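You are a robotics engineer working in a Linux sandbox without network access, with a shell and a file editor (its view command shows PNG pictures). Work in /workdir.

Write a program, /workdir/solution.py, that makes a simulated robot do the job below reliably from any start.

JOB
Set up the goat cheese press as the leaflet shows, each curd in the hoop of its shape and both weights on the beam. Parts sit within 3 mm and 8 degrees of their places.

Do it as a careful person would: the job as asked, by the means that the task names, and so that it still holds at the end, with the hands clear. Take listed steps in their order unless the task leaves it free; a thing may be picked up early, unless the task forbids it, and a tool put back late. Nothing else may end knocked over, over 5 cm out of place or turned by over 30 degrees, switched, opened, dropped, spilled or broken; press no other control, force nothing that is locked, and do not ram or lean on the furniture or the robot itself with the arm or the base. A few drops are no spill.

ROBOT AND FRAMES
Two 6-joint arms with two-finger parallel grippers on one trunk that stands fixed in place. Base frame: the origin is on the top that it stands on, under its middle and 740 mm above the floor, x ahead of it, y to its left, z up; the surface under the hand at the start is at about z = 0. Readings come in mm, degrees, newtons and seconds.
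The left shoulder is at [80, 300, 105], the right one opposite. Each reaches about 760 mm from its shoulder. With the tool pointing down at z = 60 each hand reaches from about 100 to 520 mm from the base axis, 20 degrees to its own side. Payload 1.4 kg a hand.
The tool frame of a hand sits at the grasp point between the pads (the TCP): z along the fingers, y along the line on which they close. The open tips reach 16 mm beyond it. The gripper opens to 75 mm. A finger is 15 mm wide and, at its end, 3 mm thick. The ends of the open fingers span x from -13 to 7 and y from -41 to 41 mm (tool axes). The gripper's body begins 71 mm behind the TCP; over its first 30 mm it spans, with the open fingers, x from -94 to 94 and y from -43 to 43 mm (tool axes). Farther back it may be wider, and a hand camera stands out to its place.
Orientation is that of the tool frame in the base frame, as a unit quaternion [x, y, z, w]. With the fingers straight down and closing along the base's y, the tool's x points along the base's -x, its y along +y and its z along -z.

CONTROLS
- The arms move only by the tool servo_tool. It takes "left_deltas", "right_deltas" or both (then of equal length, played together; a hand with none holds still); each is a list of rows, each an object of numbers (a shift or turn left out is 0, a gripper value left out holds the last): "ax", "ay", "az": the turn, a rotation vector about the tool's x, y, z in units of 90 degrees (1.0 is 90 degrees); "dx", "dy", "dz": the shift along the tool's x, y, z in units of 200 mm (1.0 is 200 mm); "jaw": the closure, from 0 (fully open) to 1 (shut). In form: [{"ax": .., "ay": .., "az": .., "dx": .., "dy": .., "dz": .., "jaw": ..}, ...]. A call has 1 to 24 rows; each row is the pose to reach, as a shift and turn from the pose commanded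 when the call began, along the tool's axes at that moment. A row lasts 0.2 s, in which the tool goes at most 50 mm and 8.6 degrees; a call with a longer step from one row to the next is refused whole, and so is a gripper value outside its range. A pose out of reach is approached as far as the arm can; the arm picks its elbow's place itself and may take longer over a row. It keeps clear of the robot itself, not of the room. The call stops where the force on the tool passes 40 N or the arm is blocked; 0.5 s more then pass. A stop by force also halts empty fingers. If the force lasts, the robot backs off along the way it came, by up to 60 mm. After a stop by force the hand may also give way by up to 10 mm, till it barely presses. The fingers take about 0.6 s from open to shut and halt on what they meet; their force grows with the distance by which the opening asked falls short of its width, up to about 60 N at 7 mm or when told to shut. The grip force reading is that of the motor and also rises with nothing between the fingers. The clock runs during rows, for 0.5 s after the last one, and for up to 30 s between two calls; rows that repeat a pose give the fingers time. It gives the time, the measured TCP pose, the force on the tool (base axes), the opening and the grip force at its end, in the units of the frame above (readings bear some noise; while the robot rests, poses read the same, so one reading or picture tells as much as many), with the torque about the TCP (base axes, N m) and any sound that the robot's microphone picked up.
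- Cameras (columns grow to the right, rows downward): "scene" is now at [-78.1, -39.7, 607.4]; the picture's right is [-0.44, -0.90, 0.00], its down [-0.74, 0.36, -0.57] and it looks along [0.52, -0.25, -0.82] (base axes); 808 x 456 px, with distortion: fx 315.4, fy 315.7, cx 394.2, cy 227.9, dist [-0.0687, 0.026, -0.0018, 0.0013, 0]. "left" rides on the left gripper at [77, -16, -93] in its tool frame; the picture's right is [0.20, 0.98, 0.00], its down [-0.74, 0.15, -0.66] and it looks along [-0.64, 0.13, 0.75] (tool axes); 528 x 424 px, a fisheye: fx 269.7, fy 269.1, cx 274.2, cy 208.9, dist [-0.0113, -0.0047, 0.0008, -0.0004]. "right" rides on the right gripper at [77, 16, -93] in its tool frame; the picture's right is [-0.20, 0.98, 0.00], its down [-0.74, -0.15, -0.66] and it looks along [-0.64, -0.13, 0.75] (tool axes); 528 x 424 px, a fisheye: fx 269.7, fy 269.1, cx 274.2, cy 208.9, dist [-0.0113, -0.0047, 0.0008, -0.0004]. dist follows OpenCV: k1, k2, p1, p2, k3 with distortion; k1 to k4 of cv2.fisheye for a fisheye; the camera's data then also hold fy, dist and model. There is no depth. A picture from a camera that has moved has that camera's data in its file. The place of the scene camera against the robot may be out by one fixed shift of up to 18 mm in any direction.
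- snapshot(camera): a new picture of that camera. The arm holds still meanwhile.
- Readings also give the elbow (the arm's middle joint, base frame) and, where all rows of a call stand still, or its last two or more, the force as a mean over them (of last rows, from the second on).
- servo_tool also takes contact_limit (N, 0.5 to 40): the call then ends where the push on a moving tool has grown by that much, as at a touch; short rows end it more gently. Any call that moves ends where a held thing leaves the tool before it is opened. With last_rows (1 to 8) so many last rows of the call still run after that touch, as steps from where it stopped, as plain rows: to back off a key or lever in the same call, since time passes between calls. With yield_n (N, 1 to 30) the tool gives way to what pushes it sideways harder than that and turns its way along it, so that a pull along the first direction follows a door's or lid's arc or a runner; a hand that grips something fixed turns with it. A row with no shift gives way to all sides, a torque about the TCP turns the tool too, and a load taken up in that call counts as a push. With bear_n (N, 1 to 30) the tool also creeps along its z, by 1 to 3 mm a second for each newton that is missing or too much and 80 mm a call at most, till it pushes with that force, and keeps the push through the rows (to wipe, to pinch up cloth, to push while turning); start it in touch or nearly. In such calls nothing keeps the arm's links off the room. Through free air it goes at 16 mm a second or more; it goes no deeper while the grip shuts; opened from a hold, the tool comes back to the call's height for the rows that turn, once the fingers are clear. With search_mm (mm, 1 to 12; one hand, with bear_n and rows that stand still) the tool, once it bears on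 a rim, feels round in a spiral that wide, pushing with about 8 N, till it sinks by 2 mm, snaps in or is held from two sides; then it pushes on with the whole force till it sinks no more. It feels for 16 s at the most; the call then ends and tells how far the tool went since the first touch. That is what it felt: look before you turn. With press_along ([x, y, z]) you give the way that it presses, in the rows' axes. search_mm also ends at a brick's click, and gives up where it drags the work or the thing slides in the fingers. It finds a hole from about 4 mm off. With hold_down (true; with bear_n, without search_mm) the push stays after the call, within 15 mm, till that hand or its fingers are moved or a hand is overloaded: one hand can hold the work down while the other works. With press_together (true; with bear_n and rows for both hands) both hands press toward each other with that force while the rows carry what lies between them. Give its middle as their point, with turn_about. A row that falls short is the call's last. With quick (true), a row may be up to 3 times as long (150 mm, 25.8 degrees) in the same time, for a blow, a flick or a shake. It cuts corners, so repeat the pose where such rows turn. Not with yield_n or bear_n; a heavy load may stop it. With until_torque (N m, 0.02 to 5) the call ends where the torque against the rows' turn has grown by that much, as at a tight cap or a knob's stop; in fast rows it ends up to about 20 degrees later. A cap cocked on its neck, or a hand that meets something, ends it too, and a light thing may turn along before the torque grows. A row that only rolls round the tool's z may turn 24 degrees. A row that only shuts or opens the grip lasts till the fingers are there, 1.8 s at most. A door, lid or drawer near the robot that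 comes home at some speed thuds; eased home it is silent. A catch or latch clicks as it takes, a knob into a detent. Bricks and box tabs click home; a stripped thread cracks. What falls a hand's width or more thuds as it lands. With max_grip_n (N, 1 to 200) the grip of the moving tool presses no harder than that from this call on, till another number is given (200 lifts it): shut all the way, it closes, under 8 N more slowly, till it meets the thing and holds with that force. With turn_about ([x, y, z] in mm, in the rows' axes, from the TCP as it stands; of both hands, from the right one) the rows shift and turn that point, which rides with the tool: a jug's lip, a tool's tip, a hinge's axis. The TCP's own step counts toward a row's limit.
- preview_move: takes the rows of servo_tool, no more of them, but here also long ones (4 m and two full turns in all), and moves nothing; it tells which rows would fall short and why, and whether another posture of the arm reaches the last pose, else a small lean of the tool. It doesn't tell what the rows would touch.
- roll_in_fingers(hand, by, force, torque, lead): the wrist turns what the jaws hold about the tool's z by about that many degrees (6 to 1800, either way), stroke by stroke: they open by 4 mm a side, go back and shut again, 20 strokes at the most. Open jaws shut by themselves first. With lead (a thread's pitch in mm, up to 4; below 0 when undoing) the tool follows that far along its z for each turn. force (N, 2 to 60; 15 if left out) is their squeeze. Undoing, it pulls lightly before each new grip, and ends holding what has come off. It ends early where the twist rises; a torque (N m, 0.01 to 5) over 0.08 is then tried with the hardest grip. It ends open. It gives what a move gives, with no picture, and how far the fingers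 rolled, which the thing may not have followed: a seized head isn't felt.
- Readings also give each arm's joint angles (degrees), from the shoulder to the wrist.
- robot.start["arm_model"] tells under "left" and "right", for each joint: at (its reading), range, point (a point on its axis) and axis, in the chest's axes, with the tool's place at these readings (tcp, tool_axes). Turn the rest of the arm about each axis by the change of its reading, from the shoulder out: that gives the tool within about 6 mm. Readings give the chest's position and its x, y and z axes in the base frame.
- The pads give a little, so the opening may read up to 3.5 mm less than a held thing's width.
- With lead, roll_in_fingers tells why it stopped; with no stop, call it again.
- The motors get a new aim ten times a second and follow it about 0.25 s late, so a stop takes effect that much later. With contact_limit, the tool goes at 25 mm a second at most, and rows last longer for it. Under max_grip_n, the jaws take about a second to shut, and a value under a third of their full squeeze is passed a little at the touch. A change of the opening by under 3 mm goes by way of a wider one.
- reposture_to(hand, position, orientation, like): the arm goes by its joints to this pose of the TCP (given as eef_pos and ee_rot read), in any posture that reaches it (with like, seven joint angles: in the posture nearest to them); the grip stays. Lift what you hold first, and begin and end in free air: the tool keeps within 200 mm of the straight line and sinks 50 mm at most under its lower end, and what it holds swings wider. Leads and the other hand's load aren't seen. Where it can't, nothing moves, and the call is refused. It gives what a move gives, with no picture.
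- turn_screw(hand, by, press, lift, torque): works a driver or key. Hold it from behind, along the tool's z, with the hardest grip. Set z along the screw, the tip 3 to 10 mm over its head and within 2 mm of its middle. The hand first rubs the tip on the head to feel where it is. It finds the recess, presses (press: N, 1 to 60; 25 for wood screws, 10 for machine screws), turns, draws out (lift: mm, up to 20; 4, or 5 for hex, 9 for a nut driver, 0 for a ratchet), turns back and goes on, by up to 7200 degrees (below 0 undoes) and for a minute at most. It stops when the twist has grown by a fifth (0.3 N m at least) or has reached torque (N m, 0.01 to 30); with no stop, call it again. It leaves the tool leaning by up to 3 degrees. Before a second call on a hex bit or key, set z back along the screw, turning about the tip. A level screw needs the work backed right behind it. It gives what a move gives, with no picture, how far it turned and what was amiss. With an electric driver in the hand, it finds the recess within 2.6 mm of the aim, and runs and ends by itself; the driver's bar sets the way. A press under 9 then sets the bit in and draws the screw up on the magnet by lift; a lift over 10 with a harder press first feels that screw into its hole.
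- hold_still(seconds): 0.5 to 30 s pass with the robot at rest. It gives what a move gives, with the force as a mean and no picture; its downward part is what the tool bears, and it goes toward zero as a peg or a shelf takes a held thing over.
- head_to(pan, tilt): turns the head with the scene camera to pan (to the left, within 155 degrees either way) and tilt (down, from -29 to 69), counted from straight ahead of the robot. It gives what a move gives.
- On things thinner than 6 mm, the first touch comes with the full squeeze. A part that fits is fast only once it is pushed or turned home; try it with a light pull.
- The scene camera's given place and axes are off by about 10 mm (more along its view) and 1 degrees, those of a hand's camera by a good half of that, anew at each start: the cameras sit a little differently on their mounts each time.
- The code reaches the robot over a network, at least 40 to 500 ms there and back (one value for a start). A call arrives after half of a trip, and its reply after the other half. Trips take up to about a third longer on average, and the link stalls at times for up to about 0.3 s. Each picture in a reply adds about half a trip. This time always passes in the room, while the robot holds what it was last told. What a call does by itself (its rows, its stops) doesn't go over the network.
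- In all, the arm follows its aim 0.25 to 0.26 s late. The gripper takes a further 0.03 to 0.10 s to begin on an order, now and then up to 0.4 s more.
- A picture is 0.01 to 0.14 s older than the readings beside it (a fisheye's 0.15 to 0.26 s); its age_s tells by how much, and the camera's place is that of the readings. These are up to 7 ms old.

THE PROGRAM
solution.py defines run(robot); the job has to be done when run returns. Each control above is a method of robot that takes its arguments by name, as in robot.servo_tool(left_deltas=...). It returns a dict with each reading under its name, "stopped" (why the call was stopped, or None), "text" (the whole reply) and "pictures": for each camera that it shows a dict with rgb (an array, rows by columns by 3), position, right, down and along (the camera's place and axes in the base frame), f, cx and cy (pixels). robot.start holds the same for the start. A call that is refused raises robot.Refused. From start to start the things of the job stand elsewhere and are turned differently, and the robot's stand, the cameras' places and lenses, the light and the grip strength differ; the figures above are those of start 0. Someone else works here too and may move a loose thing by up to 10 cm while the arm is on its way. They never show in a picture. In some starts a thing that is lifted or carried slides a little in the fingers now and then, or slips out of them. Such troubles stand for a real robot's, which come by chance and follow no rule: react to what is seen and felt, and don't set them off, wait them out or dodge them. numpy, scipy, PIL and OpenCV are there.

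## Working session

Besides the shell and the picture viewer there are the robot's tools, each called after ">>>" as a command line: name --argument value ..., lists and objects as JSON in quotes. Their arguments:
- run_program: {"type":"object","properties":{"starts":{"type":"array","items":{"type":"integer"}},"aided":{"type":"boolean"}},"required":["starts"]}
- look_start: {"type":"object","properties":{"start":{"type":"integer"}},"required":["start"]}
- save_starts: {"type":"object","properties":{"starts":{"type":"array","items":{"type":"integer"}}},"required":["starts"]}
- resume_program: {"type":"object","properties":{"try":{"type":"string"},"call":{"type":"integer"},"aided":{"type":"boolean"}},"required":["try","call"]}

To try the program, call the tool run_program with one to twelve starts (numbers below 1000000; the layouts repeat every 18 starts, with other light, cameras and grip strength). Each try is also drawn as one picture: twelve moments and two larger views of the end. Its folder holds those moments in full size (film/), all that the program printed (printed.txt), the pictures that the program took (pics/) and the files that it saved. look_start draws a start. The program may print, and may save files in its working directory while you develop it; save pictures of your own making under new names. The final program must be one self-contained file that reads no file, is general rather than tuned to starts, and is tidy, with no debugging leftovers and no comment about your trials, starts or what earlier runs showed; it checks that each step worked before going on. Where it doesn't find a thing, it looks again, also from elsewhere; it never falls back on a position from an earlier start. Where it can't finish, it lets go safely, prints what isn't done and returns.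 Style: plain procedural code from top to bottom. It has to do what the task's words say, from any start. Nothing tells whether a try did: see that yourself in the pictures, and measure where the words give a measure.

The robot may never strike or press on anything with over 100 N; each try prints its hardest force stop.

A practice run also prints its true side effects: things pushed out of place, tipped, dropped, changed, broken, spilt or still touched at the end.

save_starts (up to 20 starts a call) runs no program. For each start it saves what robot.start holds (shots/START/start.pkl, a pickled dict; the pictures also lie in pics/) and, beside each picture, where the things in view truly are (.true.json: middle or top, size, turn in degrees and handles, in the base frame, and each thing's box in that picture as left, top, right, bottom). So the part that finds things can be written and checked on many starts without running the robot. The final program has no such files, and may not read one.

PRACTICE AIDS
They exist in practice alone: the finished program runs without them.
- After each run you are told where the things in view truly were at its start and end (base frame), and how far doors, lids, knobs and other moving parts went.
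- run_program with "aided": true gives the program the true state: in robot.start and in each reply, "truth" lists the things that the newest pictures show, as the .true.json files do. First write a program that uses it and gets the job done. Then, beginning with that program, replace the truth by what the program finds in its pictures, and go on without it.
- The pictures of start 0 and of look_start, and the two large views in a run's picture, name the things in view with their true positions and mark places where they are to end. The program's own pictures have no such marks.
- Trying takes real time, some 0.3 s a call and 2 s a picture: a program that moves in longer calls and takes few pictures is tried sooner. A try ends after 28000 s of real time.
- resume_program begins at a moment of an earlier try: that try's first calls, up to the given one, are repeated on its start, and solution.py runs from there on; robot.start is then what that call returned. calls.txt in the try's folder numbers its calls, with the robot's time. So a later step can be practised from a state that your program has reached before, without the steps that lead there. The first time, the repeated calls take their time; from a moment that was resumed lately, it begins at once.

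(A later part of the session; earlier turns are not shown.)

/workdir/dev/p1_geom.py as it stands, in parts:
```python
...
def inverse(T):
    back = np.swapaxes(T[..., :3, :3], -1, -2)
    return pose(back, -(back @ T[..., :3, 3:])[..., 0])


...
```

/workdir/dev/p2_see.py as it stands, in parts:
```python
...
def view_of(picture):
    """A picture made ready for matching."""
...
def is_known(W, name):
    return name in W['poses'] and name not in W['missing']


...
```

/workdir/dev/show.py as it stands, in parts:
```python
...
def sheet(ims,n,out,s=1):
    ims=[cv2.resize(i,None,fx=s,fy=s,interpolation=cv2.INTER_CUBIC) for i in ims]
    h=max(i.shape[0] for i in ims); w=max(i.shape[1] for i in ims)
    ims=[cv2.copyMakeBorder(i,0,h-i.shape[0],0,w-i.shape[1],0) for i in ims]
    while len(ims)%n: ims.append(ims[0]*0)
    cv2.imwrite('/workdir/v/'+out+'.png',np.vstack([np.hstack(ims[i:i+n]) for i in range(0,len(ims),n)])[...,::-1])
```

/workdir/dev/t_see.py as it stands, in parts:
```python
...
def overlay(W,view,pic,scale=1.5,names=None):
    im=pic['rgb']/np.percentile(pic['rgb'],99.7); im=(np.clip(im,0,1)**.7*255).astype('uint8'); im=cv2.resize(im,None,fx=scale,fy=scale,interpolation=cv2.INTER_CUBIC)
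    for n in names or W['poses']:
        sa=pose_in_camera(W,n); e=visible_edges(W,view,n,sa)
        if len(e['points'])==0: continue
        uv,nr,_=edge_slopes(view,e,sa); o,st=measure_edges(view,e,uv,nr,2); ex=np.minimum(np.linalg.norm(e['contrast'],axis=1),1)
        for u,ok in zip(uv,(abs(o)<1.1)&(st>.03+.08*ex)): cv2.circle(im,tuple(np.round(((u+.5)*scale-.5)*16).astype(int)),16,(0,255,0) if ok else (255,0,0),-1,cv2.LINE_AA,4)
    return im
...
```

```bash
cd /workdir; ls runs/006_start1 | head -50; cat runs/006_start1/dbg.txt | cut -c1-260
```

```text
calls.txt
dbg.txt
film
film.png
look_001.pkl
look_002.pkl
look_003.pkl
look_004.pkl
look_005.pkl
look_006.pkl
look_007.pkl
look_008.pkl
look_009.pkl
look_010.pkl
look_011.pkl
look_012.pkl
look_013.pkl
look_014.pkl
look_015.pkl
look_016.pkl
look_017.pkl
look_018.pkl
look_019.pkl
look_020.pkl
look_021.pkl
look_022.pkl
look_023.pkl
look_024.pkl
look_025.pkl
look_026.pkl
look_027.pkl
look_028.pkl
look_029.pkl
pics
printed.txt
solution.py
state_29.pkl
  #2 t4 7r 84.1mm   -> [158.7 -536.4 215.4] F [-0.7 -0.4 -0.6] op 75.1 0.1 
travel  (call 3, real 8s)
  #4 t9 15r 314.1mm   -> [364.2 -302.1 215.3] F [-1.8 -0.2 -1.2] op 75.1 0.0 
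travel -> None
 L1  new boa,sh,fw,oc,bea,rc,tra  play [-0.0 -0.0 0.0] tool [374.3 -306.5 221.7]
travel  (call 5, real 28s)
  #6 t25 12r 214.7mm   -> [267.0 -112.3 200.4] F [1.4 0.5 1.4] op 75.1 0.2 
travel -> None
 L2 tra99/2 bea100/0 new oh,lea,sf,rf,sp,sw  play [-0.1 0.0 -0.0] tool [281.4 -107.3 205.8]
travel  (call 7, real 58s)
  #8 t37 8r 121.4mm   -> [146.6 -126.0 190.0] F [2.0 0.1 1.1] op 75.1 0.0 
travel -> None
 L3 tra98/1 sp90/1 bea99/0 oh97/0 rf92/1 sw93/1 lea100/0 fw90/1 sf100/0 new bas,rp  play [0.1 0.2 -0.1] tool [154.7 -114.2 195.6]
travel  (call 9, real 76s)
  #10 t45 14r 143.6mm   -> [237.2 -235.0 186.5] F [0.0 0.9 1.9] op 75.1 0.1 
travel -> None
 L4 tra96/2 sp87/1 rp80/1 bas90/3 rf97/1 sf100/1 oh85/0 lea100/2 bea100/0 sw92/1   play [-0.3 0.0 0.0] tool [247.3 -230.3 195.5]
travel  (call 11, real 89s)
  #12 t51 20r 60.5mm   -> [251.4 -294.4 189.7] F [-1.3 1.0 -1.9] op 75.1 0.1 
  #13 t56 20r 58.1mm   -> [247.7 -351.2 190.2] F [0.3 -0.7 0.2] op 75.1 0.1 
travel -> None
 L5 bea99/2 bas95/2 sh93/1 fw94/1 boa73/0 oc90/0 new sc,rh  play [0.1 0.0 0.3] tool [248.5 -366.9 194.4]
travel  (call 14, real 107s)
  #15 t62 14r 141.5mm   -> [163.7 -466.5 190.6] F [-0.7 1.2 -1.6] op 75.1 0.1 
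travel -> None
 L6 bea98/2 rh92/1 bas88/1 sh96/1 sc89/1 rc89/0 boa92/1 fw85/0 oc88/1 new of  play [0.1 0.1 0.3] tool [157.2 -485.4 193.9]
travel  (call 16, real 118s)
  #17 t66 8r 135.9mm   -> [284.8 -526.7 202.1] F [-1.3 1.4 -1.7] op 75.1 0.1 
travel -> None
 L7 bea99/1 sh96/2 rh97/1 sc95/1 of93/0 boa99/0 rc90/1 fw94/1 oc89/0   play [0.2 -0.4 0.0] tool [280.9 -547.1 204.9]
travel  (call 18, real 125s)
  #19 t70 13r 168.9mm   -> [412.0 -413.2 200.2] F [-2.5 0.3 -2.0] op 75.1 0.0 
travel -> None
 L8 bea99/1 tra100/1 rc94/0 oc91/0 boa98/0 fw92/1 of92/1 sc95/0 lea100/0   play [-0.1 -0.1 -0.1] tool [418.1 -427.9 205.9]
travel  (call 20, real 132s)
  #21 t75 15r 334.4mm   -> [358.6 -84.9 196.9] F [2.3 0.3 1.3] op 75.1 0.1 
travel -> None
 L9 tra96/0 sp!42/1 bea99/1 fw95/1 sw95/0 lea100/0 sf94/1 bas100/0  MISSING {'square plate'} play [0.1 0.0 0.0] tool [370.2 -84.1 202.5]
travel  (call 22, real 140s)
  #23 t80 11r 210.8mm   -> [155.4 -27.4 200.9] F [1.4 0.9 1.2] op 75.1 0.1 
travel -> None
 L10 bas87/1 bea99/0 rp84/0 tra87/0 oh90/1 rf96/1 sw93/1 fw92/0 sf98/1 lea100/0 new sp  play [0.2 0.0 0.1] tool [164.7 -17.0 205.6]
travel  (call 24, real 148s)
  #25 t84 13r 276.4mm   -> [203.7 -299.1 185.1] F [-1.1 -0.4 -1.0] op 75.1 0.0 
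  #26 t88 13r 265.5mm   -> [168.6 -560.1 200.9] F [-0.9 1.9 -1.4] op 75.1 0.1 
travel -> None
 L11 bas87/1 rh98/3 bea99/2 boa98/2 of98/0 sc90/0 rc89/0 oc90/0 sh96/0   play [-0.5 0.3 0.3] tool [163.7 -579.8 204.7]
travel  (call 27, real 161s)
  #28 t93 14r 275.1mm   -> [231.0 -293.4 185.5] F [0.6 0.0 1.9] op 75.1 0.1 
travel -> None
 L12 bas85/1 tra100/1 bea100/0 sh95/0 rh87/1 sp90/1 rp89/1 boa97/1 sc88/1 rc88/0 oc89/1 sw93/1 lea99/0 of98/0 fw97/1 new op  play [-0.2 -0.1 0.0] tool [241.7 -301.7 190.9]
put_in_place tray (call 29, real 170s)
pick_up tray (call 29, real 170s)
  #30 t96 2r 0.0mm 0.76 {'max_grip_n': 200} -> [229.8 -293.4 185.7] F [-0.8 -0.9 -0.2] op 18.0 0.0 
travel  (call 30, real 173s)
  #31 t102 24r 278.3mm   -> [400.5 -116.3 57.4] F [0.4 1.2 1.2] op 18.0 0.0 
travel -> None
 L13 rp91/3 tra95/2 sp80/1 oh77/0 bas83/3 rf89/2 lea100/0   play [0.2 -0.5 0.4] tool [414.5 -113.7 59.7]
  #33 t105 5r 34.1mm  {'contact_limit': 18} -> [400.1 -116.5 23.9] F [0.3 -1.0 0.5] op 18.0 0.0 
 L14 rp93/1 tra94/0 sp91/2 bas83/3   play [0.3 -0.5 0.2] tool [413.8 -113.7 26.0]
  #35 t106 2r 3.3mm   -> [399.9 -116.0 19.7] F [0.1 -0.3 0.2] op 18.0 0.1 
  #36 t108 2r 1.0mm   -> [400.6 -115.2 20.7] F [-2.4 -0.7 0.1] op 18.0 0.1 
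  #37 t109 2r 1.2mm   -> [399.5 -115.5 19.9] F [-1.4 -1.5 -0.6] op 18.0 0.0 
  #38 t110 2r 0.0mm 1.0 {'max_grip_n': 200} -> [399.5 -116.6 19.6] F [1.7 1.7 -0.3] op 2.3 58.6 
  #39 t112 3r 14.0mm   -> [398.9 -116.3 32.1] F [0.2 0.1 -3.1] op 2.3 58.7 
 L15 rp92/1 sp82/1 tra98/0 bas85/2 oh!63/2   play [0.2 -0.7 -0.2] tool [412.7 -113.6 33.9]
    tra vs seat [173.2 166.2 -10.2] [0.3 -1.8] inhand [0.9 -48.9 21.9]  | truth z [11.0, 27.0] tilt 0 err [3.1 -3.8 0.8 0.2]
pick_up -> True
set_in_seat tray (call 40, real 202s)
travel  (call 40, real 202s)
  #41 t120 22r 240.7mm   -> [225.5 -282.4 60.1] F [1.6 0.2 -1.1] op 2.2 59.4 
travel -> None
 L16 tra+89/48 bea100/1   play [0.1 -0.4 0.2] tool [238.2 -281.8 62.7]
    tra vs seat [-8.8 -0.9 17.6] [2.7 -0.9] inhand [0.9 -41.5 22.9] [3.2 0.6 0.8] | truth z [31.0, 52.0] tilt 2 err [-7.2 -1.9 5.6 -0.9]
  #43 t123 3r 10.0mm   -> [235.0 -281.4 62.4] F [-1.2 0.8 -1.7] op 2.2 59.0 
  #44 t124 2r 6.4mm   -> [235.1 -283.2 56.7] F [-0.5 0.2 1.7] op 2.3 58.9 
  #45 t125 2r 1.4mm   -> [235.5 -281.9 56.0] F [2.0 0.0 -0.8] op 2.3 58.9 
  #46 t126 2r 0.7mm   -> [235.3 -282.1 55.6] F [-1.8 -1.2 1.8] op 2.3 59.4 
 L17 tra+6/4 bea100/1   play [-0.1 -0.7 0.0] tool [248.9 -281.9 57.8]
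    tra vs seat [12.0 0.5 8.0] [5.4 0.6] inhand [1.1 -53.0 25.1] [-2.2 0.4 0.2] | truth z [29.0, 46.0] tilt 1 err [4.6 -0.5 0.9 0.6]
  #48 t129 5r 14.4mm   -> [220.4 -280.9 58.3] F [0.5 -0.3 -0.8] op 2.2 58.8 
  #49 t130 2r 2.8mm   -> [220.4 -283.2 59.3] F [1.1 0.3 -0.6] op 2.2 59.3 
  #50 t132 2r 7.2mm   -> [221.3 -284.0 53.0] F [-0.9 0.5 0.0] op 2.2 59.2 
  #51 t133 2r 1.1mm   -> [221.3 -283.8 52.7] F [-1.1 -0.1 1.8] op 2.2 58.7 
  #52 t134 2r 0.7mm   -> [221.4 -283.1 52.3] F [-1.0 -0.6 5.1] op 2.2 59.0 
 L18 tra+10/1 bea100/1   play [0.1 -0.5 0.2] tool [234.6 -282.2 56.0]
    tra vs seat [-0.2 -3.4 6.3] [4.8 -4.7] inhand [4.1 -52.3 29.6] [-3.0 4.9 5.0] | truth z [29.0, 46.0] tilt 1 err [5.8 -3.8 -0.7 -4.7]
  #54 t136 5r 3.6mm   -> [222.2 -284.8 54.4] F [1.1 0.5 -1.4] op 2.3 59.4 
  #55 t138 2r 1.5mm   -> [221.1 -285.8 56.2] F [0.3 0.7 -0.9] op 2.2 59.4 
  #56 t139 2r 1.0mm   -> [221.4 -285.1 55.8] F [-0.8 0.1 -1.1] op 2.2 58.9 
 L19 tra87/3 bea100/1 sp71/1 lea100/0   play [0.3 -0.5 -0.0] tool [234.2 -286.3 60.1]
    tra vs seat [-1.9 -2.7 11.6] [0.6 0.9] inhand [6.0 -51.0 28.5] [-2.9 4.3 4.3] | truth z [23.0, 60.0] tilt 5 err [4.0 -4.8 -0.4 -4.1]
  #58 t141 2r 3.8mm   -> [222.0 -282.0 53.8] F [0.8 -0.8 -1.1] op 2.2 58.6 
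  #59 t142 2r 1.2mm   -> [223.0 -282.6 54.4] F [-1.7 0.3 -1.2] op 2.2 58.9 
  #60 t143 2r 0.6mm   -> [223.4 -282.6 55.4] F [0.5 1.0 -1.0] op 2.2 58.3 
 L20 tra89/1 bea100/2 lea100/1   play [-0.3 -0.5 0.1] tool [236.5 -282.7 59.8]
    tra vs seat [0.4 -0.9 11.9] [0.3 0.5] inhand [6.8 -50.6 28.3] [-2.6 4.1 4.0] | truth z [24.0, 59.0] tilt 4 err [4.3 -6.0 -0.1 -3.5]
  #62 t145 2r 1.5mm   -> [222.2 -280.5 54.8] F [0.5 -0.3 -0.1] op 2.2 58.9 
  #63 t146 2r 1.3mm   -> [223.3 -282.0 54.5] F [0.8 0.9 -0.2] op 2.2 59.1 
  #64 t148 2r 0.8mm   -> [223.4 -281.7 54.8] F [0.6 0.0 -1.8] op 2.2 58.7 
  #65 t149 4r 11.5mm  {'contact_limit': 18} -> [221.7 -283.1 48.6] F [-0.1 -0.8 1.0] op 2.3 59.5 STOP stopped in row 4 (right hand): the force on the tool changed by as much as was asked; the commanded pose now lies on the row's line, as far along as the tool 
 L21 tra93/4 bea100/1 lea100/0   play [0.2 -1.2 0.2] tool [235.5 -283.1 52.7]
    tra vs seat [-2.0 -1.8 5.1] [1.1 1.5] inhand [6.2 -49.4 27.7] [-1.5 3.8 2.3] | truth z [22.0, 48.0] tilt 3 err [2.8 -5.8 0.1 -2.5]
  #67 t151 3r 12.9mm   -> [223.0 -280.1 60.6] F [-0.4 -2.3 -2.1] op 2.2 58.4 
 L22 tra96/0 bea100/1 lea100/0   play [0.2 -1.1 0.4] tool [237.1 -280.3 63.6]
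    tra vs seat [-1.2 0.2 14.8] [0.2 0.2] inhand [5.8 -49.2 27.7] [-1.4 3.7 2.2] | truth z [32.0, 57.0] tilt 2 err [2.7 -4.9 -0.2 -1.8]
  #69 t153 2r 4.2mm   -> [224.0 -280.2 57.4] F [0.4 0.9 0.4] op 2.3 59.0 
  #70 t154 2r 1.0mm   -> [224.3 -280.9 55.5] F [-0.5 0.5 -0.5] op 2.3 58.9 
  #71 t156 2r 1.0mm   -> [224.1 -279.8 55.9] F [0.8 -0.4 -2.2] op 2.3 59.1 
 L23 tra96/0 bea100/1 lea100/0   play [0.1 -1.0 0.6] tool [237.9 -279.9 59.2]
    tra vs seat [-0.5 0.7 10.3] [0.2 0.0] inhand [5.5 -49.2 27.8] [-1.4 3.7 2.1] | truth z [28.0, 53.0] tilt 2 err [3.4 -4.4 0.3 -2.0]
  #73 t158 2r 0.8mm   -> [224.1 -279.8 55.9] F [0.6 0.4 -2.1] op 2.3 59.3 
  #74 t159 2r 1.2mm   -> [224.3 -280.9 56.7] F [0.7 1.4 -1.0] op 2.3 59.4 
 L24 tra96/0 bea100/4 lea100/0   play [-0.6 -0.8 0.7] tool [238.1 -280.4 60.0]
    tra vs seat [-0.3 0.4 11.3] [0.1 -0.2] inhand [5.2 -49.2 27.8] [-1.4 3.7 2.1] | truth z [28.0, 54.0] tilt 2 err [2.6 -4.7 0.3 -2.2]
  #76 t161 4r 12.0mm  {'contact_limit': 18} -> [223.0 -281.6 49.5] F [-1.2 -0.2 1.4] op 2.2 59.3 STOP stopped in row 4 (right hand): the force on the tool changed by as much as was asked; the commanded pose now lies on the row's line, as far along as the tool 
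 L25 tra94/3 bea100/1   play [-0.0 -1.4 0.8] tool [237.5 -281.6 52.3]
    tra vs seat [-1.2 -1.2 3.8] [1.8 1.7] inhand [5.3 -48.9 27.5] [-0.9 2.0 0.1] | truth z [22.0, 46.0] tilt 2 err [2.6 -4.5 -0.2 -0.3]
  #78 t163 3r 13.2mm   -> [223.2 -278.6 60.9] F [-1.0 -1.3 -2.3] op 2.2 58.7 
 L26 tra93/0 bea100/1   play [0.1 -1.1 0.9] tool [237.1 -278.2 63.3]
    tra vs seat [-2.0 0.1 14.3] [0.6 0.1] inhand [5.3 -48.8 27.5] [-0.9 1.8 -0.0] | truth z [35.0, 54.0] tilt 1 err [2.0 -5.0 0.3 0.1]
  #80 t165 2r 4.1mm   -> [224.3 -278.9 57.5] F [1.2 -0.2 -0.9] op 2.2 59.3 
  #81 t166 2r 0.4mm   -> [224.6 -278.6 57.4] F [-1.2 -1.7 -0.5] op 2.2 59.2 
 L27 tra93/0 bea100/0   play [0.0 -1.0 0.9] tool [238.7 -277.9 59.9]
    tra vs seat [-0.3 -0.3 11.0] [0.1 -0.2] inhand [5.3 -48.7 27.5] [-0.9 1.8 -0.1] | truth z [33.0, 49.0] tilt 0 err [2.6 -5.3 0.0 -0.2]
  #83 t169 4r 11.8mm  {'contact_limit': 18} -> [225.0 -279.0 48.5] F [-0.6 1.7 10.7] op 2.2 59.4 
 L28 tra99/4 bea100/1   play [-0.6 -1.5 0.7] tool [239.5 -277.7 51.0]
    tra vs seat [1.1 0.3 3.7] [2.7 -0.0] inhand [5.3 -49.2 26.4] [1.0 0.3 -0.0] | truth z [22.0, 47.0] tilt 3 err [2.8 -5.0 -0.4 -0.0]
  #85 t171 3r 15.0mm   -> [225.5 -278.0 60.1] F [-0.6 -0.6 -2.9] op 2.2 59.4 
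set_in_seat -> False
set_aside tray (call 85, real 355s)
travel  (call 85, real 355s)
  #86 t176 20r 68.0mm   -> [177.7 -233.2 57.6] F [-0.9 -3.9 2.9] op 2.2 59.0 
  #87 t179 20r 53.2mm   -> [172.2 -234.3 55.5] F [1.7 -0.2 3.3] op 2.3 58.7 STOP stopped in row 12 (right hand): the force on the tool passed its limit at 44 N (the readings are from after the stop); the commanded pose is now the measured one
travel -> stopped in row 12 (right hand): the force on the tool passed its limit at 44 N (the readings are from after the stop); the commanded pose is now the measured one
 L29 bea98/2 tra+28/7 bas95/4   play [0.7 -0.2 0.2] tool [183.6 -228.0 54.6]
    tra vs seat [-67.8 16.0 8.7] [2.7 -40.6] inhand [4.9 -48.6 28.2] [-1.6 -5.3 2.0] | truth z [23.0, 50.0] tilt 3 err [-3.1 -2.8 1.7 -2.6]
  #89 t181 14r 29.8mm  {'contact_limit': 18} -> [171.5 -232.9 55.3] F [8.6 3.8 7.8] op 2.2 59.2  right hand out of reach, approached as far as the arm can: row 2 (row 2: the arm would meet the robot's body; short by 3.0 mm and 1.0 degrees)
Traceback (most recent call last):
  File "/workdir/dev/dbg.py", line 58, in guarded
    try: fn(Proxy(robot))
         ~~^^^^^^^^^^^^^^
  File "/workdir/dev/p4_job.py", line 438, in run
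    if not put_in_place(W, name):
           ~~~~~~~~~~~~^^^^^^^^^
  File "/workdir/dev/dbg.py", line 55, in pp
    G['name']=name; out=_pp(W,name); print(name,out,f(J.seat_error(W,name)),f"call {G['n']}"); return out
                        ~~~^^^^^^^^
  File "/workdir/dev/dbg.py", line 29, in g
    out=fn(W,*a,**k)
  File "/workdir/dev/p4_job.py", line 420, in put_in_place
    set_aside(W, name)
    ~~~~~~~~~^^^^^^^^^
  File "/workdir/dev/dbg.py", line 29, in g
    out=fn(W,*a,**k)
  File "/workdir/dev/p4_job.py", line 398, in set_aside
    glide(W, tool_for(W, raised(goal, -0.5)), 5, contact_limit=18)
    ~~~~~^^^^^^^^^^^^^^^^^^^^^^^^^^^^^^^^^^^^^^^^^^^^^^^^^^^^^^^^^
  File "/workdir/dev/p4_job.py", line 61, in glide
    return drive(W, leaned_to_reach(W, start @ nudge(shares[:, None] * step), 0.2 * DEG)[0], pace, **options)
  File "/workdir/dev/p4_job.py", line 50, in drive
    stopped = servo(W, [row_to(W['reading'], goal) for goal in some], **options)
  File "/workdir/dev/p4_job.py", line 27, in servo
    reply = W['robot'].servo_tool(right_deltas=rows, **options)
  File "/workdir/dev/dbg.py", line 14, in call
    out=getattr(s.r,k)(**kw); G['n']+=1; G['t']=out.get('t',G['t'])
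Refused: row 1 steps farther than a row can; nothing moved
```

```bash
cd /workdir; cat dev/t_see.py; cat dev/show.py; cat runs/006_start0/dbg.txt | cut -c1-240 | head -130
```

```text
import sys,json,pickle,time,glob
from p2_see import *
from show import sheet
TN={'base':'cheese press base','tray':'whey tray','beam':'press beam','board':'curd board','leaflet':'cheese press leaflet','first weight':'iron weight','second weight':'iron weight'}
for s_ in SHAPES: TN.update({s_+' plate':s_+' drain plate',s_+' hoop':s_+' cheese hoop',s_+' curd':s_+' curd',s_+' follower':s_+' follower'})
def read_pose(r): return pose(Rotation.from_quat(r['right_ee_rot']).as_matrix(),r['right_eef_pos'])
def overlay(W,view,pic,scale=1.5,names=None):
    im=pic['rgb']/np.percentile(pic['rgb'],99.7); im=(np.clip(im,0,1)**.7*255).astype('uint8'); im=cv2.resize(im,None,fx=scale,fy=scale,interpolation=cv2.INTER_CUBIC)
    for n in names or W['poses']:
        sa=pose_in_camera(W,n); e=visible_edges(W,view,n,sa)
        if len(e['points'])==0: continue
        uv,nr,_=edge_slopes(view,e,sa); o,st=measure_edges(view,e,uv,nr,2); ex=np.minimum(np.linalg.norm(e['contrast'],axis=1),1)
        for u,ok in zip(uv,(abs(o)<1.1)&(st>.03+.08*ex)): cv2.circle(im,tuple(np.round(((u+.5)*scale-.5)*16).astype(int)),16,(0,255,0) if ok else (255,0,0),-1,cv2.LINE_AA,4)
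    return im
def err(W,n,truth):
    ts=[t for t in truth if t['name']==TN[n]]
    if not ts: return None
    T=part_pose(W,n); c=T[:3,3]+T[:3,2]*MODELS[n]['height']/2; t=min(ts,key=lambda t:np.hypot(*(c[:2]-t['centre'][:2]))); sy=MODELS[n]['symmetry']
    return np.r_[c-t['centre'],wrap(yaw_of(T)-t['yaw']*DEG,sy)/DEG if sy else 0]
def fresh(s):
    W=dict(arm=read_arm(s),cal=CAL_MEAN.copy(),load=0.,play=np.zeros(6),reading=read_pose(s),opening=s['right_opening'],poses={},held=None,missing=set())
    W['given mount']=W['mount']=inverse(W['reading'])@view_of(s['pictures']['right'])['given']
    d=np.zeros(STATE_SIZE); d[CAL]=CAL_SPREAD; d[PLAY]=PLAY_SPREAD; W['cov']=np.diag(d**2); return W

def short(n): return ''.join(w[0] for w in n.split()) if ' ' in n else n[:3]
if __name__=='__main__':
  for i in eval(sys.argv[1]):
    s=pickle.load(open(f'../shots/{i}/start.pkl','rb')); L=pickle.load(open(f'../runs/00{4 if i==0 else 5}_start{i}/log.pkl','rb'))
    truth=list({(t['name'],tuple(t['centre'])):t for e in L for t in e['truth']}.values())
    W=fresh(s); W['mount'],sup=fit_mount(W,view_of(s['pictures']['right'])); ims=[]
    for e in eval('L'+sys.argv[2]):
        if e['label'] in('jaw','grip'): continue
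        t0=time.time(); pic=e['pics']['right']; view=view_of(pic)
        W=loosened({**W,'reading':view['given']@inverse(W['given mount']),'opening':e['read']['right_opening'],'play':np.zeros(6)},PLAY,PLAY_SPREAD)
        W,ms=follow_parts(W,view); out=' '.join(f"{short(n)}{'' if convincing(m) else '!'}{m['support']*100:.0f}/{m['surprise']:.0f}" for n,m in ms.items() if m); t1=time.time()
        for _ in range(2):
            old=set(W['poses']); W=find_parts(W,view,[n for n in NAMES if not is_known(W,n)])
            if set(W['poses'])==old: break
            out+=' +'+','.join(short(n) for n in W['poses'] if n not in old)
        print(out,f'[{t1-t0:.1f} {time.time()-t1:.1f}s]',np.linalg.norm(W['play'][:3]).round(1),(np.linalg.norm(W['play'][3:])/DEG).round(2)); ims.append(overlay(W,view,pic)[:470])
    es={n:err(W,n,truth) for n in W['poses'] if n not in('leaflet','board')}; es={n:e for n,e in es.items() if e is not None}
    A=np.array([[[1,0,-W['poses'][n][1,3]],[0,1,W['poses'][n][0,3]]] for n in es]).reshape(-1,3); b=np.array([e[:2] for e in es.values()]).ravel(); x=np.linalg.lstsq(A,b,rcond=None)[0]
    print('gauge',x.round(3),{short(n):r.round(1).tolist() for n,r in zip(es,(b-A@x).reshape(-1,2))},[n for n in NAMES if n not in W['poses']])
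    sheet(ims[:4],2,'a')
import pickle,cv2,numpy as np,sys
def bright(im,g=0.7):
    im=im/np.percentile(im,99.7); return (np.clip(im,0,1)**g*255).astype('uint8')
def sheet(ims,n,out,s=1):
    ims=[cv2.resize(i,None,fx=s,fy=s,interpolation=cv2.INTER_CUBIC) for i in ims]
    h=max(i.shape[0] for i in ims); w=max(i.shape[1] for i in ims)
    ims=[cv2.copyMakeBorder(i,0,h-i.shape[0],0,w-i.shape[1],0) for i in ims]
    while len(ims)%n: ims.append(ims[0]*0)
    cv2.imwrite('/workdir/v/'+out+'.png',np.vstack([np.hstack(ims[i:i+n]) for i in range(0,len(ims),n)])[...,::-1])
  #2 t4 7r 85.0mm   -> [395.9 -298.2 214.7] F [-3.2 0.1 -2.9] op 75.3 0.1 
travel  (call 3, real 7s)
  #4 t6 4r 30.0mm   -> [364.9 -298.8 216.1] F [0.9 -0.2 0.2] op 75.3 0.1 
travel -> None
 L1  new bea,of,tra,sh,lea,fw,sw  play [-0.1 -0.0 -0.0] tool [363.0 -296.5 224.4]
travel  (call 5, real 25s)
  #6 t22 13r 210.3mm   -> [278.0 -110.0 198.1] F [1.2 2.1 1.5] op 75.3 0.0 
travel -> None
 L2 tra+86/24 fw93/15 sw86/2 bea100/2 lea100/8 new rf,oh  play [0.1 0.2 0.3] tool [281.4 -101.0 204.0]
travel  (call 7, real 51s)
  #8 t30 8r 121.9mm   -> [159.2 -127.5 185.5] F [1.5 0.9 0.8] op 75.3 0.0 
travel -> None
 L3 tra90/2 rf98/1 bea99/1 fw93/4 sw93/2 oh81/4 lea100/2 new sf,sp,rp,bas  play [0.1 0.1 0.2] tool [153.5 -106.4 190.5]
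travel  (call 9, real 66s)
  #10 t38 14r 153.3mm   -> [253.0 -250.9 189.0] F [0.5 1.1 0.4] op 75.3 0.1 
travel -> None
 L4 tra92/2 rp87/3 bas86/5 sp87/0 oh69/1 rf99/4 sf100/1 sw86/2 lea100/1 bea100/1   play [-0.4 0.3 0.4] tool [244.4 -233.5 194.2]
travel  (call 11, real 78s)
  #12 t44 20r 64.1mm   -> [268.4 -312.7 191.1] F [0.1 -0.2 1.1] op 75.3 0.0 
  #13 t48 20r 60.3mm   -> [265.5 -371.6 189.6] F [0.8 -0.4 1.0] op 75.3 0.0 
travel -> None
 L5 bea98/1 bas88/4 sh86/4 of95/3 new rc,boa,sc  play [0.4 -0.1 0.1] tool [251.7 -368.1 193.7]
travel  (call 14, real 97s)
  #15 t54 14r 146.6mm   -> [175.9 -488.2 192.3] F [0.7 -2.1 1.6] op 75.3 0.1 
travel -> None
 L6 bea99/1 bas83/1 boa91/1 rc89/1 of100/1 sh79/1 sc89/1 sw92/0 new oc,rh  play [0.1 0.1 0.5] tool [160.0 -486.6 194.3]
travel  (call 16, real 106s)
  #17 t58 8r 133.7mm   -> [298.1 -544.2 203.1] F [-1.7 2.4 -1.0] op 75.3 0.1 
travel -> None
 L7 bea97/1 sh95/2 boa96/2 of94/1 sc89/1 rc90/0 oc88/1   play [0.1 -0.5 0.0] tool [280.3 -547.0 205.7]
travel  (call 18, real 113s)
  #19 t62 13r 174.0mm   -> [425.8 -427.0 201.6] F [-3.0 0.7 -0.7] op 75.3 0.0 
travel -> None
 L8 bea94/1 tra93/0 oc89/1 sw94/3 of95/1 sh100/1 boa100/0 lea100/1   play [0.4 -0.0 -0.2] tool [415.7 -430.1 205.9]
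travel  (call 20, real 120s)
  #21 t66 15r 343.4mm   -> [369.8 -88.4 200.1] F [1.9 1.5 2.2] op 75.3 0.1 
travel -> None
 L9 tra93/1 sp!61/2 rf95/1 sf99/1 bas95/4 bea99/0 fw92/4 sw95/2 lea100/1   play [0.6 0.2 0.1] tool [369.1 -80.0 202.7]
travel  (call 22, real 128s)
  #23 t70 11r 211.5mm   -> [166.3 -33.7 204.7] F [0.7 0.7 0.6] op 75.3 0.0 
travel -> None
 L10 bas79/1 bea99/1 rp84/1 tra78/0 oh91/2 rf97/1 sp69/1 fw93/1 sf93/1 sh!63/1   play [-0.0 -0.0 0.0] tool [164.3 -16.7 206.0]
travel  (call 24, real 134s)
  #25 t74 14r 295.2mm   -> [225.7 -322.5 185.8] F [0.1 1.0 -1.2] op 75.3 0.0 
  #26 t77 13r 266.5mm   -> [181.2 -585.0 205.6] F [-2.5 3.8 -3.2] op 75.3 0.1 
travel -> None
 L11 bas78/1 bea99/2 boa95/1 sc93/1 rc90/0 oc89/0 sw88/1 rh98/2 sh87/1 of99/0 new op  play [-0.1 0.3 0.5] tool [162.4 -582.3 206.5]
put_in_place tray (call 27, real 146s)
pick_up tray (call 27, real 146s)
  #28 t79 2r 0.0mm 0.76 {'max_grip_n': 200} -> [182.1 -584.6 205.7] F [-0.4 0.3 0.7] op 18.2 0.1 
travel  (call 28, real 149s)
  #29 t83 14r 350.7mm   -> [422.6 -338.7 143.2] F [-5.0 0.3 -2.7] op 18.2 0.0 
  #30 t86 13r 234.4mm   -> [405.4 -121.4 59.7] F [1.6 0.7 0.6] op 18.2 0.1 
travel -> None
 L12 rp89/5 tra98/2 sp83/1 bas82/0   play [-0.4 -0.5 0.4] tool [405.5 -112.7 59.5]
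  #32 t87 2r 3.1mm   -> [401.8 -122.0 57.1] F [2.7 0.9 0.0] op 18.2 0.1 
  #33 t89 5r 31.6mm  {'contact_limit': 18} -> [402.5 -121.5 27.6] F [-0.2 -0.1 1.8] op 18.2 0.1 
 L13 rp90/3 tra93/1 sp82/1 bas79/1   play [-0.1 -0.4 0.5] tool [403.0 -112.7 27.5]
  #35 t91 2r 4.9mm   -> [402.4 -122.2 22.2] F [-1.4 -0.8 0.3] op 18.2 0.1 
  #36 t92 2r 0.0mm 1.0 {'max_grip_n': 200} -> [402.2 -122.4 22.3] F [-0.5 -0.6 -0.7] op 2.1 60.0 
  #37 t93 3r 13.9mm   -> [401.4 -122.3 33.5] F [0.4 -0.2 -1.6] op 2.1 59.7 
 L14 rp92/3 sp79/1 tra99/1 bas84/1   play [-0.0 -1.0 0.3] tool [402.2 -113.6 32.8]
    tra vs seat [146.9 170.3 -12.1] [0.3 7.0] inhand [0.2 -49.0 22.7]  | truth z [10.0, 26.0] tilt 0 err [5.8 -4.6 -0.1 -0.0]
pick_up -> True
set_in_seat tray (call 38, real 176s)
travel  (call 38, real 176s)
  #39 t103 15r 209.3mm   -> [326.0 -235.8 192.4] F [2.5 1.2 1.5] op 2.1 60.5 
  #40 t107 14r 156.8mm   -> [259.6 -290.7 62.8] F [-0.8 0.4 0.5] op 2.1 60.3 
travel -> None
 L15 tra99/1 sw89/1 bea99/0   play [-0.2 0.1 -0.2] tool [255.5 -279.1 64.6]
    tra vs seat [-0.3 -1.2 19.0] [0.2 -0.1] inhand [0.2 -49.1 23.2] [-0.2 0.0 -0.1] | truth z [40.0, 57.0] tilt 1 err [0.7 -1.2 1.0 -0.1]
  #42 t108 2r 8.4mm   -> [260.3 -290.7 54.4] F [-0.6 0.0 -0.1] op 2.1 60.0 
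  #43 t109 2r 1.6mm   -> [259.0 -288.5 53.8] F [1.5 -0.4 -0.6] op 2.1 59.8 
  #44 t110 2r 1.4mm   -> [259.3 -288.9 54.6] F [-1.3 -0.3 -1.5] op 2.1 60.1 
 L16 tra99/0 sw93/1 bea97/1   play [0.2 -0.1 0.0] tool [255.8 -277.5 56.2]
    tra vs seat [0.1 0.4 10.5] [0.1 -0.1] inhand [0.2 -49.2 23.4] [-0.1 0.1 -0.1] | truth z [32.0, 49.0] tilt 1 err [0.1 -0.6 0.5 -0.1]
  #46 t112 4r 11.3mm  {'contact_limit': 18} -> [258.5 -289.8 44.0] F [-1.5 0.0 -0.3] op 2.1 60.1 
 L17 tra99/0 sw96/1 bea100/1   play [-0.3 -0.4 -0.2] tool [255.4 -278.0 45.9]
    tra vs seat [-0.1 0.0 0.2] [0.4 -0.0] inhand [0.2 -49.3 23.4] [0.2 0.1 -0.1] | truth z [22.0, 38.0] tilt 1 err [0.8 -1.0 0.2 -0.0]
  #48 t114 2r 0.0mm 0.8786666666666667 {'max_grip_n': 200} -> [259.0 -289.6 43.9] F [0.3 0.7 0.6] op 8.3 0.0 
set_in_seat -> True
  #49 t115 5r 42.1mm   -> [258.4 -289.9 85.6] F [1.4 0.8 -0.8] op 8.3 0.1 
 L18 tra100/1 sw88/2 bea100/1   play [-0.1 -0.0 0.2] tool [254.9 -277.9 87.8]
    tra vs seat [-0.6 -0.4 -0.0] [1.4 0.3] | truth z [22.0, 37.0] tilt 0 err [0.2 -1.4 -0.0 0.3]
put_in_place -> True
put_in_place square plate (call 50, real 232s)
pick_up square plate (call 50, real 232s)
  #51 t117 2r 0.0mm 0.11599999999999999 {'max_grip_n': 200} -> [258.9 -290.3 86.0] F [-0.7 0.8 -0.5] op 66.6 0.0 
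travel  (call 51, real 234s)
  #52 t123 16r 160.6mm   -> [321.2 -180.9 186.6] F [-3.7 -1.1 -3.5] op 66.6 0.1 
  #53 t127 15r 171.1mm   -> [331.8 -73.8 55.6] F [0.3 -0.7 0.6] op 66.6 0.0 
travel -> None
 L19 sp!58/3 rf89/2 tra80/2 bea90/1 bas73/1 fw95/2 sw78/3 rp76/2   play [0.1 0.5 -0.2] tool [330.3 -64.8 59.0]
  #55 t128 2r 3.0mm   -> [331.8 -74.7 52.3] F [-0.1 0.6 1.2] op 66.6 0.1 
  #56 t130 5r 37.2mm  {'contact_limit': 18} -> [348.7 -74.7 19.8] F [-0.1 0.1 0.8] op 66.6 0.0 
 L20 sp!58/4 tra76/2 bas!61/2 rf85/2 fw95/2 bea98/1 sw81/2 rp86/3   play [0.4 0.7 -0.1] tool [347.5 -66.4 22.9]
  #58 t132 2r 4.4mm   -> [352.0 -73.2 16.5] F [-0.1 -1.5 0.2] op 66.6 0.1 
  #59 t133 2r 0.7mm   -> [352.0 -72.0 16.8] F [-2.7 -2.8 -0.4] op 66.6 0.1 
  #60 t134 2r 1.1mm   -> [352.0 -72.4 18.4] F [-1.5 -0.9 -0.2] op 66.6 0.0 
  #61 t136 2r 0.0mm 1.0 {'max_grip_n': 25} -> [351.9 -72.8 18.0] F [-0.1 -0.4 0.5] op 50.9 20.9 
  #62 t137 3r 16.1mm   -> [344.2 -74.4 30.8] F [0.7 0.4 -1.2] op 50.9 20.7 
 L21 sp!31/3 rf88/4 tra77/0 bas!51/8 fw91/2 bea88/0 sw79/2 rp77/2   play [-0.1 -0.3 0.6] tool [343.8 -67.0 33.7]
    sp vs seat [54.0 295.1 -14.0] [0.4 10.9] inhand [6.9 0.0 21.1]  | truth z [12.0, 28.0] tilt 0 err [7.2 -1.2 -0.7 -1.1]
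pick_up -> True
set_in_seat square plate (call 63, real 271s)
travel  (call 63, real 271s)
  #64 t147 20r 202.0mm   -> [473.8 -207.8 107.6] F [-2.4 -0.2 -1.4] op 50.9 20.6 
  #65 t151 19r 235.6mm   -> [304.4 -365.7 61.4] F [0.0 0.1 0.6] op 50.9 20.6 
travel -> None
 L22 bea98/2 sp!40/1 tra!67/8 rh!41/3 op76/1 boa96/5 bas!58/1 rc80/0 sc84/1 sh!43/3  MISSING {'round hoop'} play [0.3 0.3 0.6] tool [294.6 -358.6 63.3]
    sp vs seat [-0.2 -1.6 15.7] [0.3 -0.2] inhand [6.9 0.0 21.1] [0.0 0.0 0.0] | truth z [43.0, 58.0] tilt 0 err [-1.0 -1.9 -1.0 -1.3]
  #67 t153 3r 8.9mm   -> [304.3 -364.2 51.8] F [-0.3 -0.7 -0.1] op 50.9 20.5 
  #68 t154 2r 0.9mm   -> [304.0 -364.3 51.8] F [1.3 1.1 0.0] op 50.9 20.4 
  #69 t155 2r 0.7mm   -> [304.3 -364.5 51.8] F [0.4 0.6 1.1] op 50.9 20.9 
 L23 bea98/2 sp!40/4 tra!53/9 op78/0 boa92/2 bas!59/2 rc81/0 sc84/1  MISSING {'round hoop'} play [0.3 0.3 0.8] tool [295.1 -357.4 54.0]
    sp vs seat [0.2 -0.2 6.3] [0.2 -0.1] inhand [6.9 0.0 21.1] [0.0 0.0 0.0] | truth z [33.0, 48.0] tilt 0 err [-1.6 -1.5 -1.4 -1.2]
  #71 t157 3r 7.0mm  {'contact_limit': 18} -> [303.7 -365.0 46.0] F [0.3 -0.4 2.3] op 50.9 21.1 
 L24 bea99/1 tra!64/6 sp!57/3 op78/1 bas!59/3 boa95/2 rc81/1 sc84/1  MISSING {'round hoop'} play [0.3 0.3 0.9] tool [294.6 -358.3 47.9]
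    sp vs seat [-0.3 -1.1 0.2] [0.1 -0.2] inhand [6.9 0.0 21.1] [0.0 0.0 0.0] | truth z [27.0, 43.0] tilt 0 err [-1.1 -2.4 -1.5 -1.2]
  #73 t159 2r 0.0mm 0.2413333333333334 {'max_grip_n': 200} -> [304.2 -364.5 45.9] F [-0.1 -0.2 3.5] op 56.9 0.1 
set_in_seat -> True
  #74 t161 6r 48.6mm   -> [307.6 -341.8 87.0] F [-0.3 -0.7 -0.3] op 57.1 0.1 
 L25 bea98/2 sp!58/1 op90/1 tra80/14 bas81/1 rc81/1 boa97/1 sh70/1 sc85/1  MISSING {'round hoop'} play [-0.2 -0.1 1.4] tool [298.6 -335.2 88.4]
    sp vs seat [-0.1 -1.3 0.2] [0.0 -0.1] | truth z [26.0, 41.0] tilt 0 err [-1.6 -2.0 -0.5 -1.2]
put_in_place -> True
put_in_place round plate (call 75, real 332s)
pick_up round plate (call 75, real 332s)
  #76 t163 2r 0.0mm 0.052000000000000046 {'max_grip_n': 200} -> [308.2 -340.7 87.1] F [-1.9 -0.3 -1.0] op 71.0 0.1 
travel  (call 76, real 334s)
  #77 t168 21r 131.8mm   -> [239.9 -228.8 108.2] F [-0.5 -1.0 -0.4] op 71.0 0.1 
```

```bash
cd /workdir/dev; cat > lk.py <<'E'
"""python3 lk.py rundir 15,16 [pre|post] [scale] : overlay sheets"""
import os; os.environ['OMP_NUM_THREADS']='1'
import sys,pickle
from t_see import *
def load(d,i):
    L=pickle.load(open(f'../runs/{d}/look_{i:03d}.pkl','rb')); return L
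if __name__=='__main__':
    d=sys.argv[1]; ims=[]
    which=sys.argv[3] if len(sys.argv)>3 else 'post'
    sc=float(sys.argv[4]) if len(sys.argv)>4 else 1.5
    for i in map(int,sys.argv[2].split(',')):
        L=load(d,i); W=L[which if which!='raw' else 'post']; view=view_of(L['pic'])
        W['reading']=view['given']@inverse(W['given mount'])
        ims.append(overlay(W,view,L['pic'],sc,names=[n for n in W['poses'] if is_known(W,n)] if which!='raw' else ['leaflet']))
    sheet(ims,2 if len(ims)>1 else 1,'a')
E
python3 lk.py 006_start1 15,16,17,19 pre
```

```text
(no output)
```

View /workdir/v/a.png

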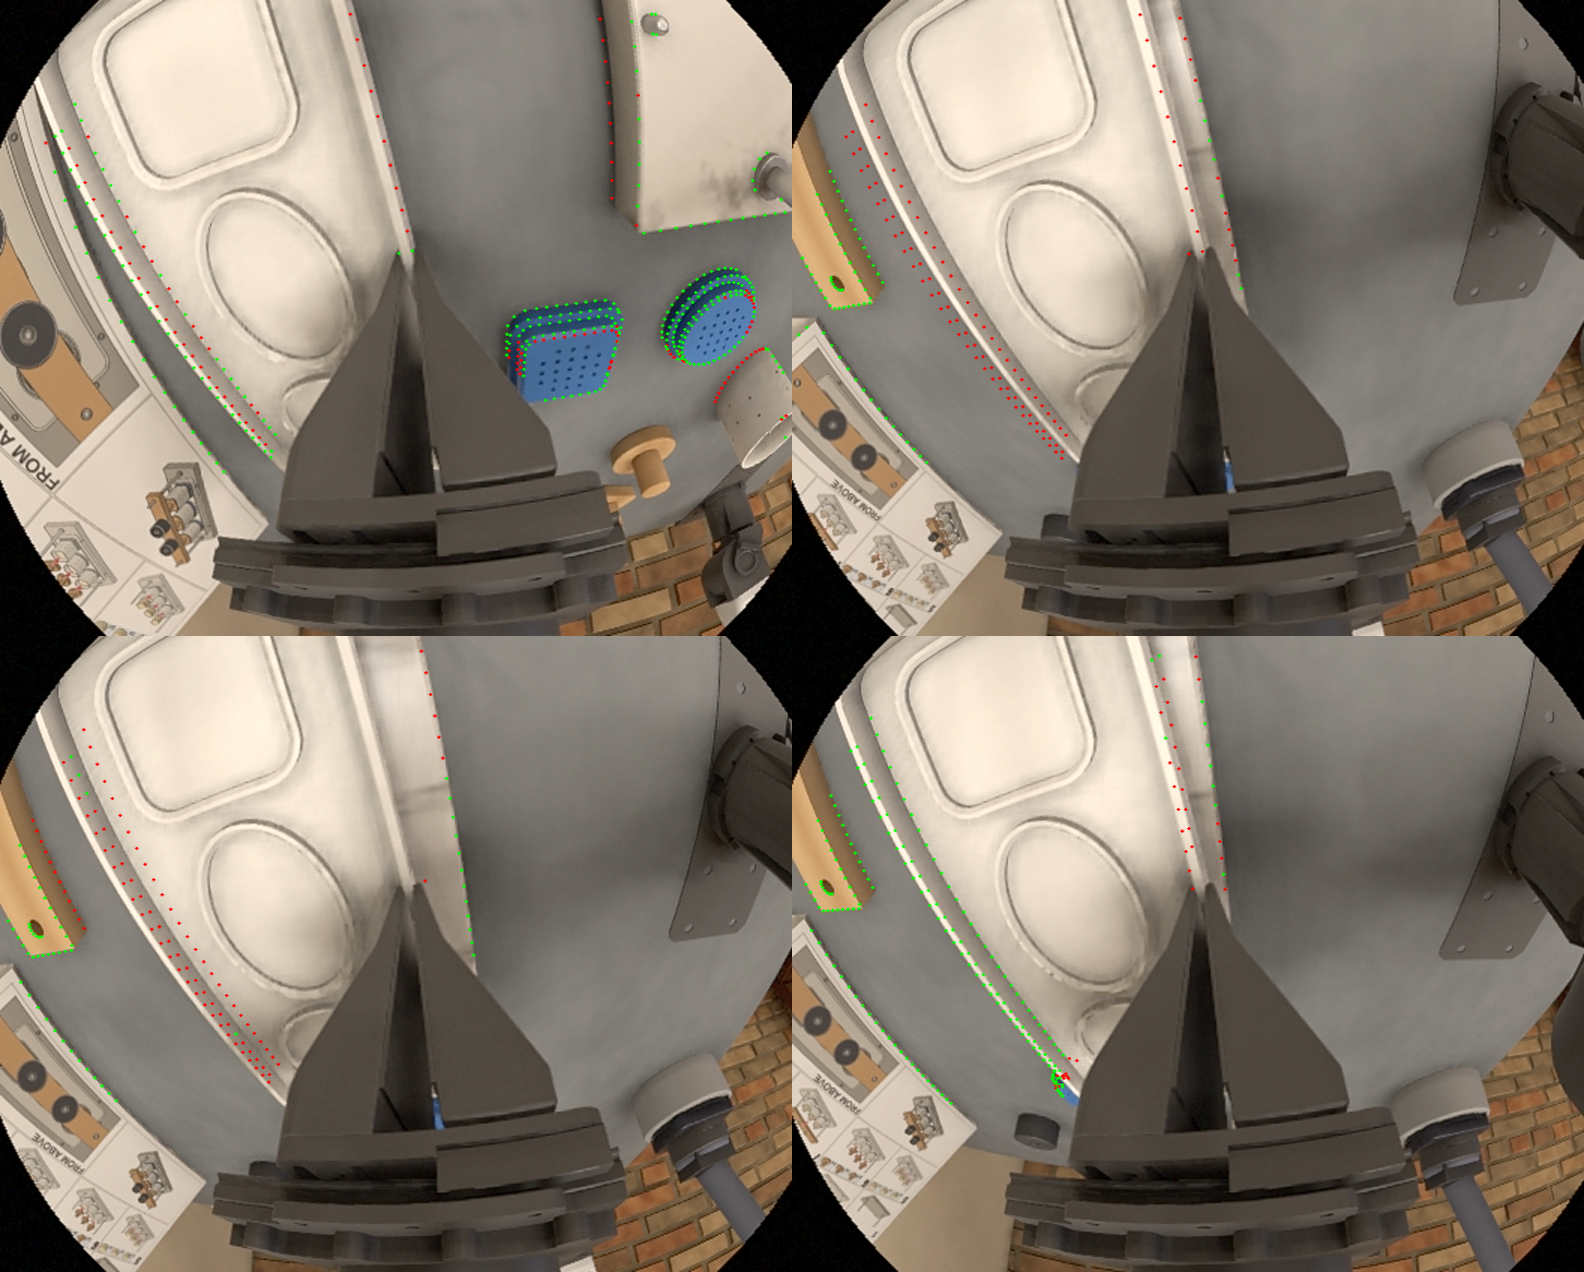

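```bash
cd /workdir/dev; python3 lk.py 006_start0 19,21,23,25 post
```

```text
(no output)
```

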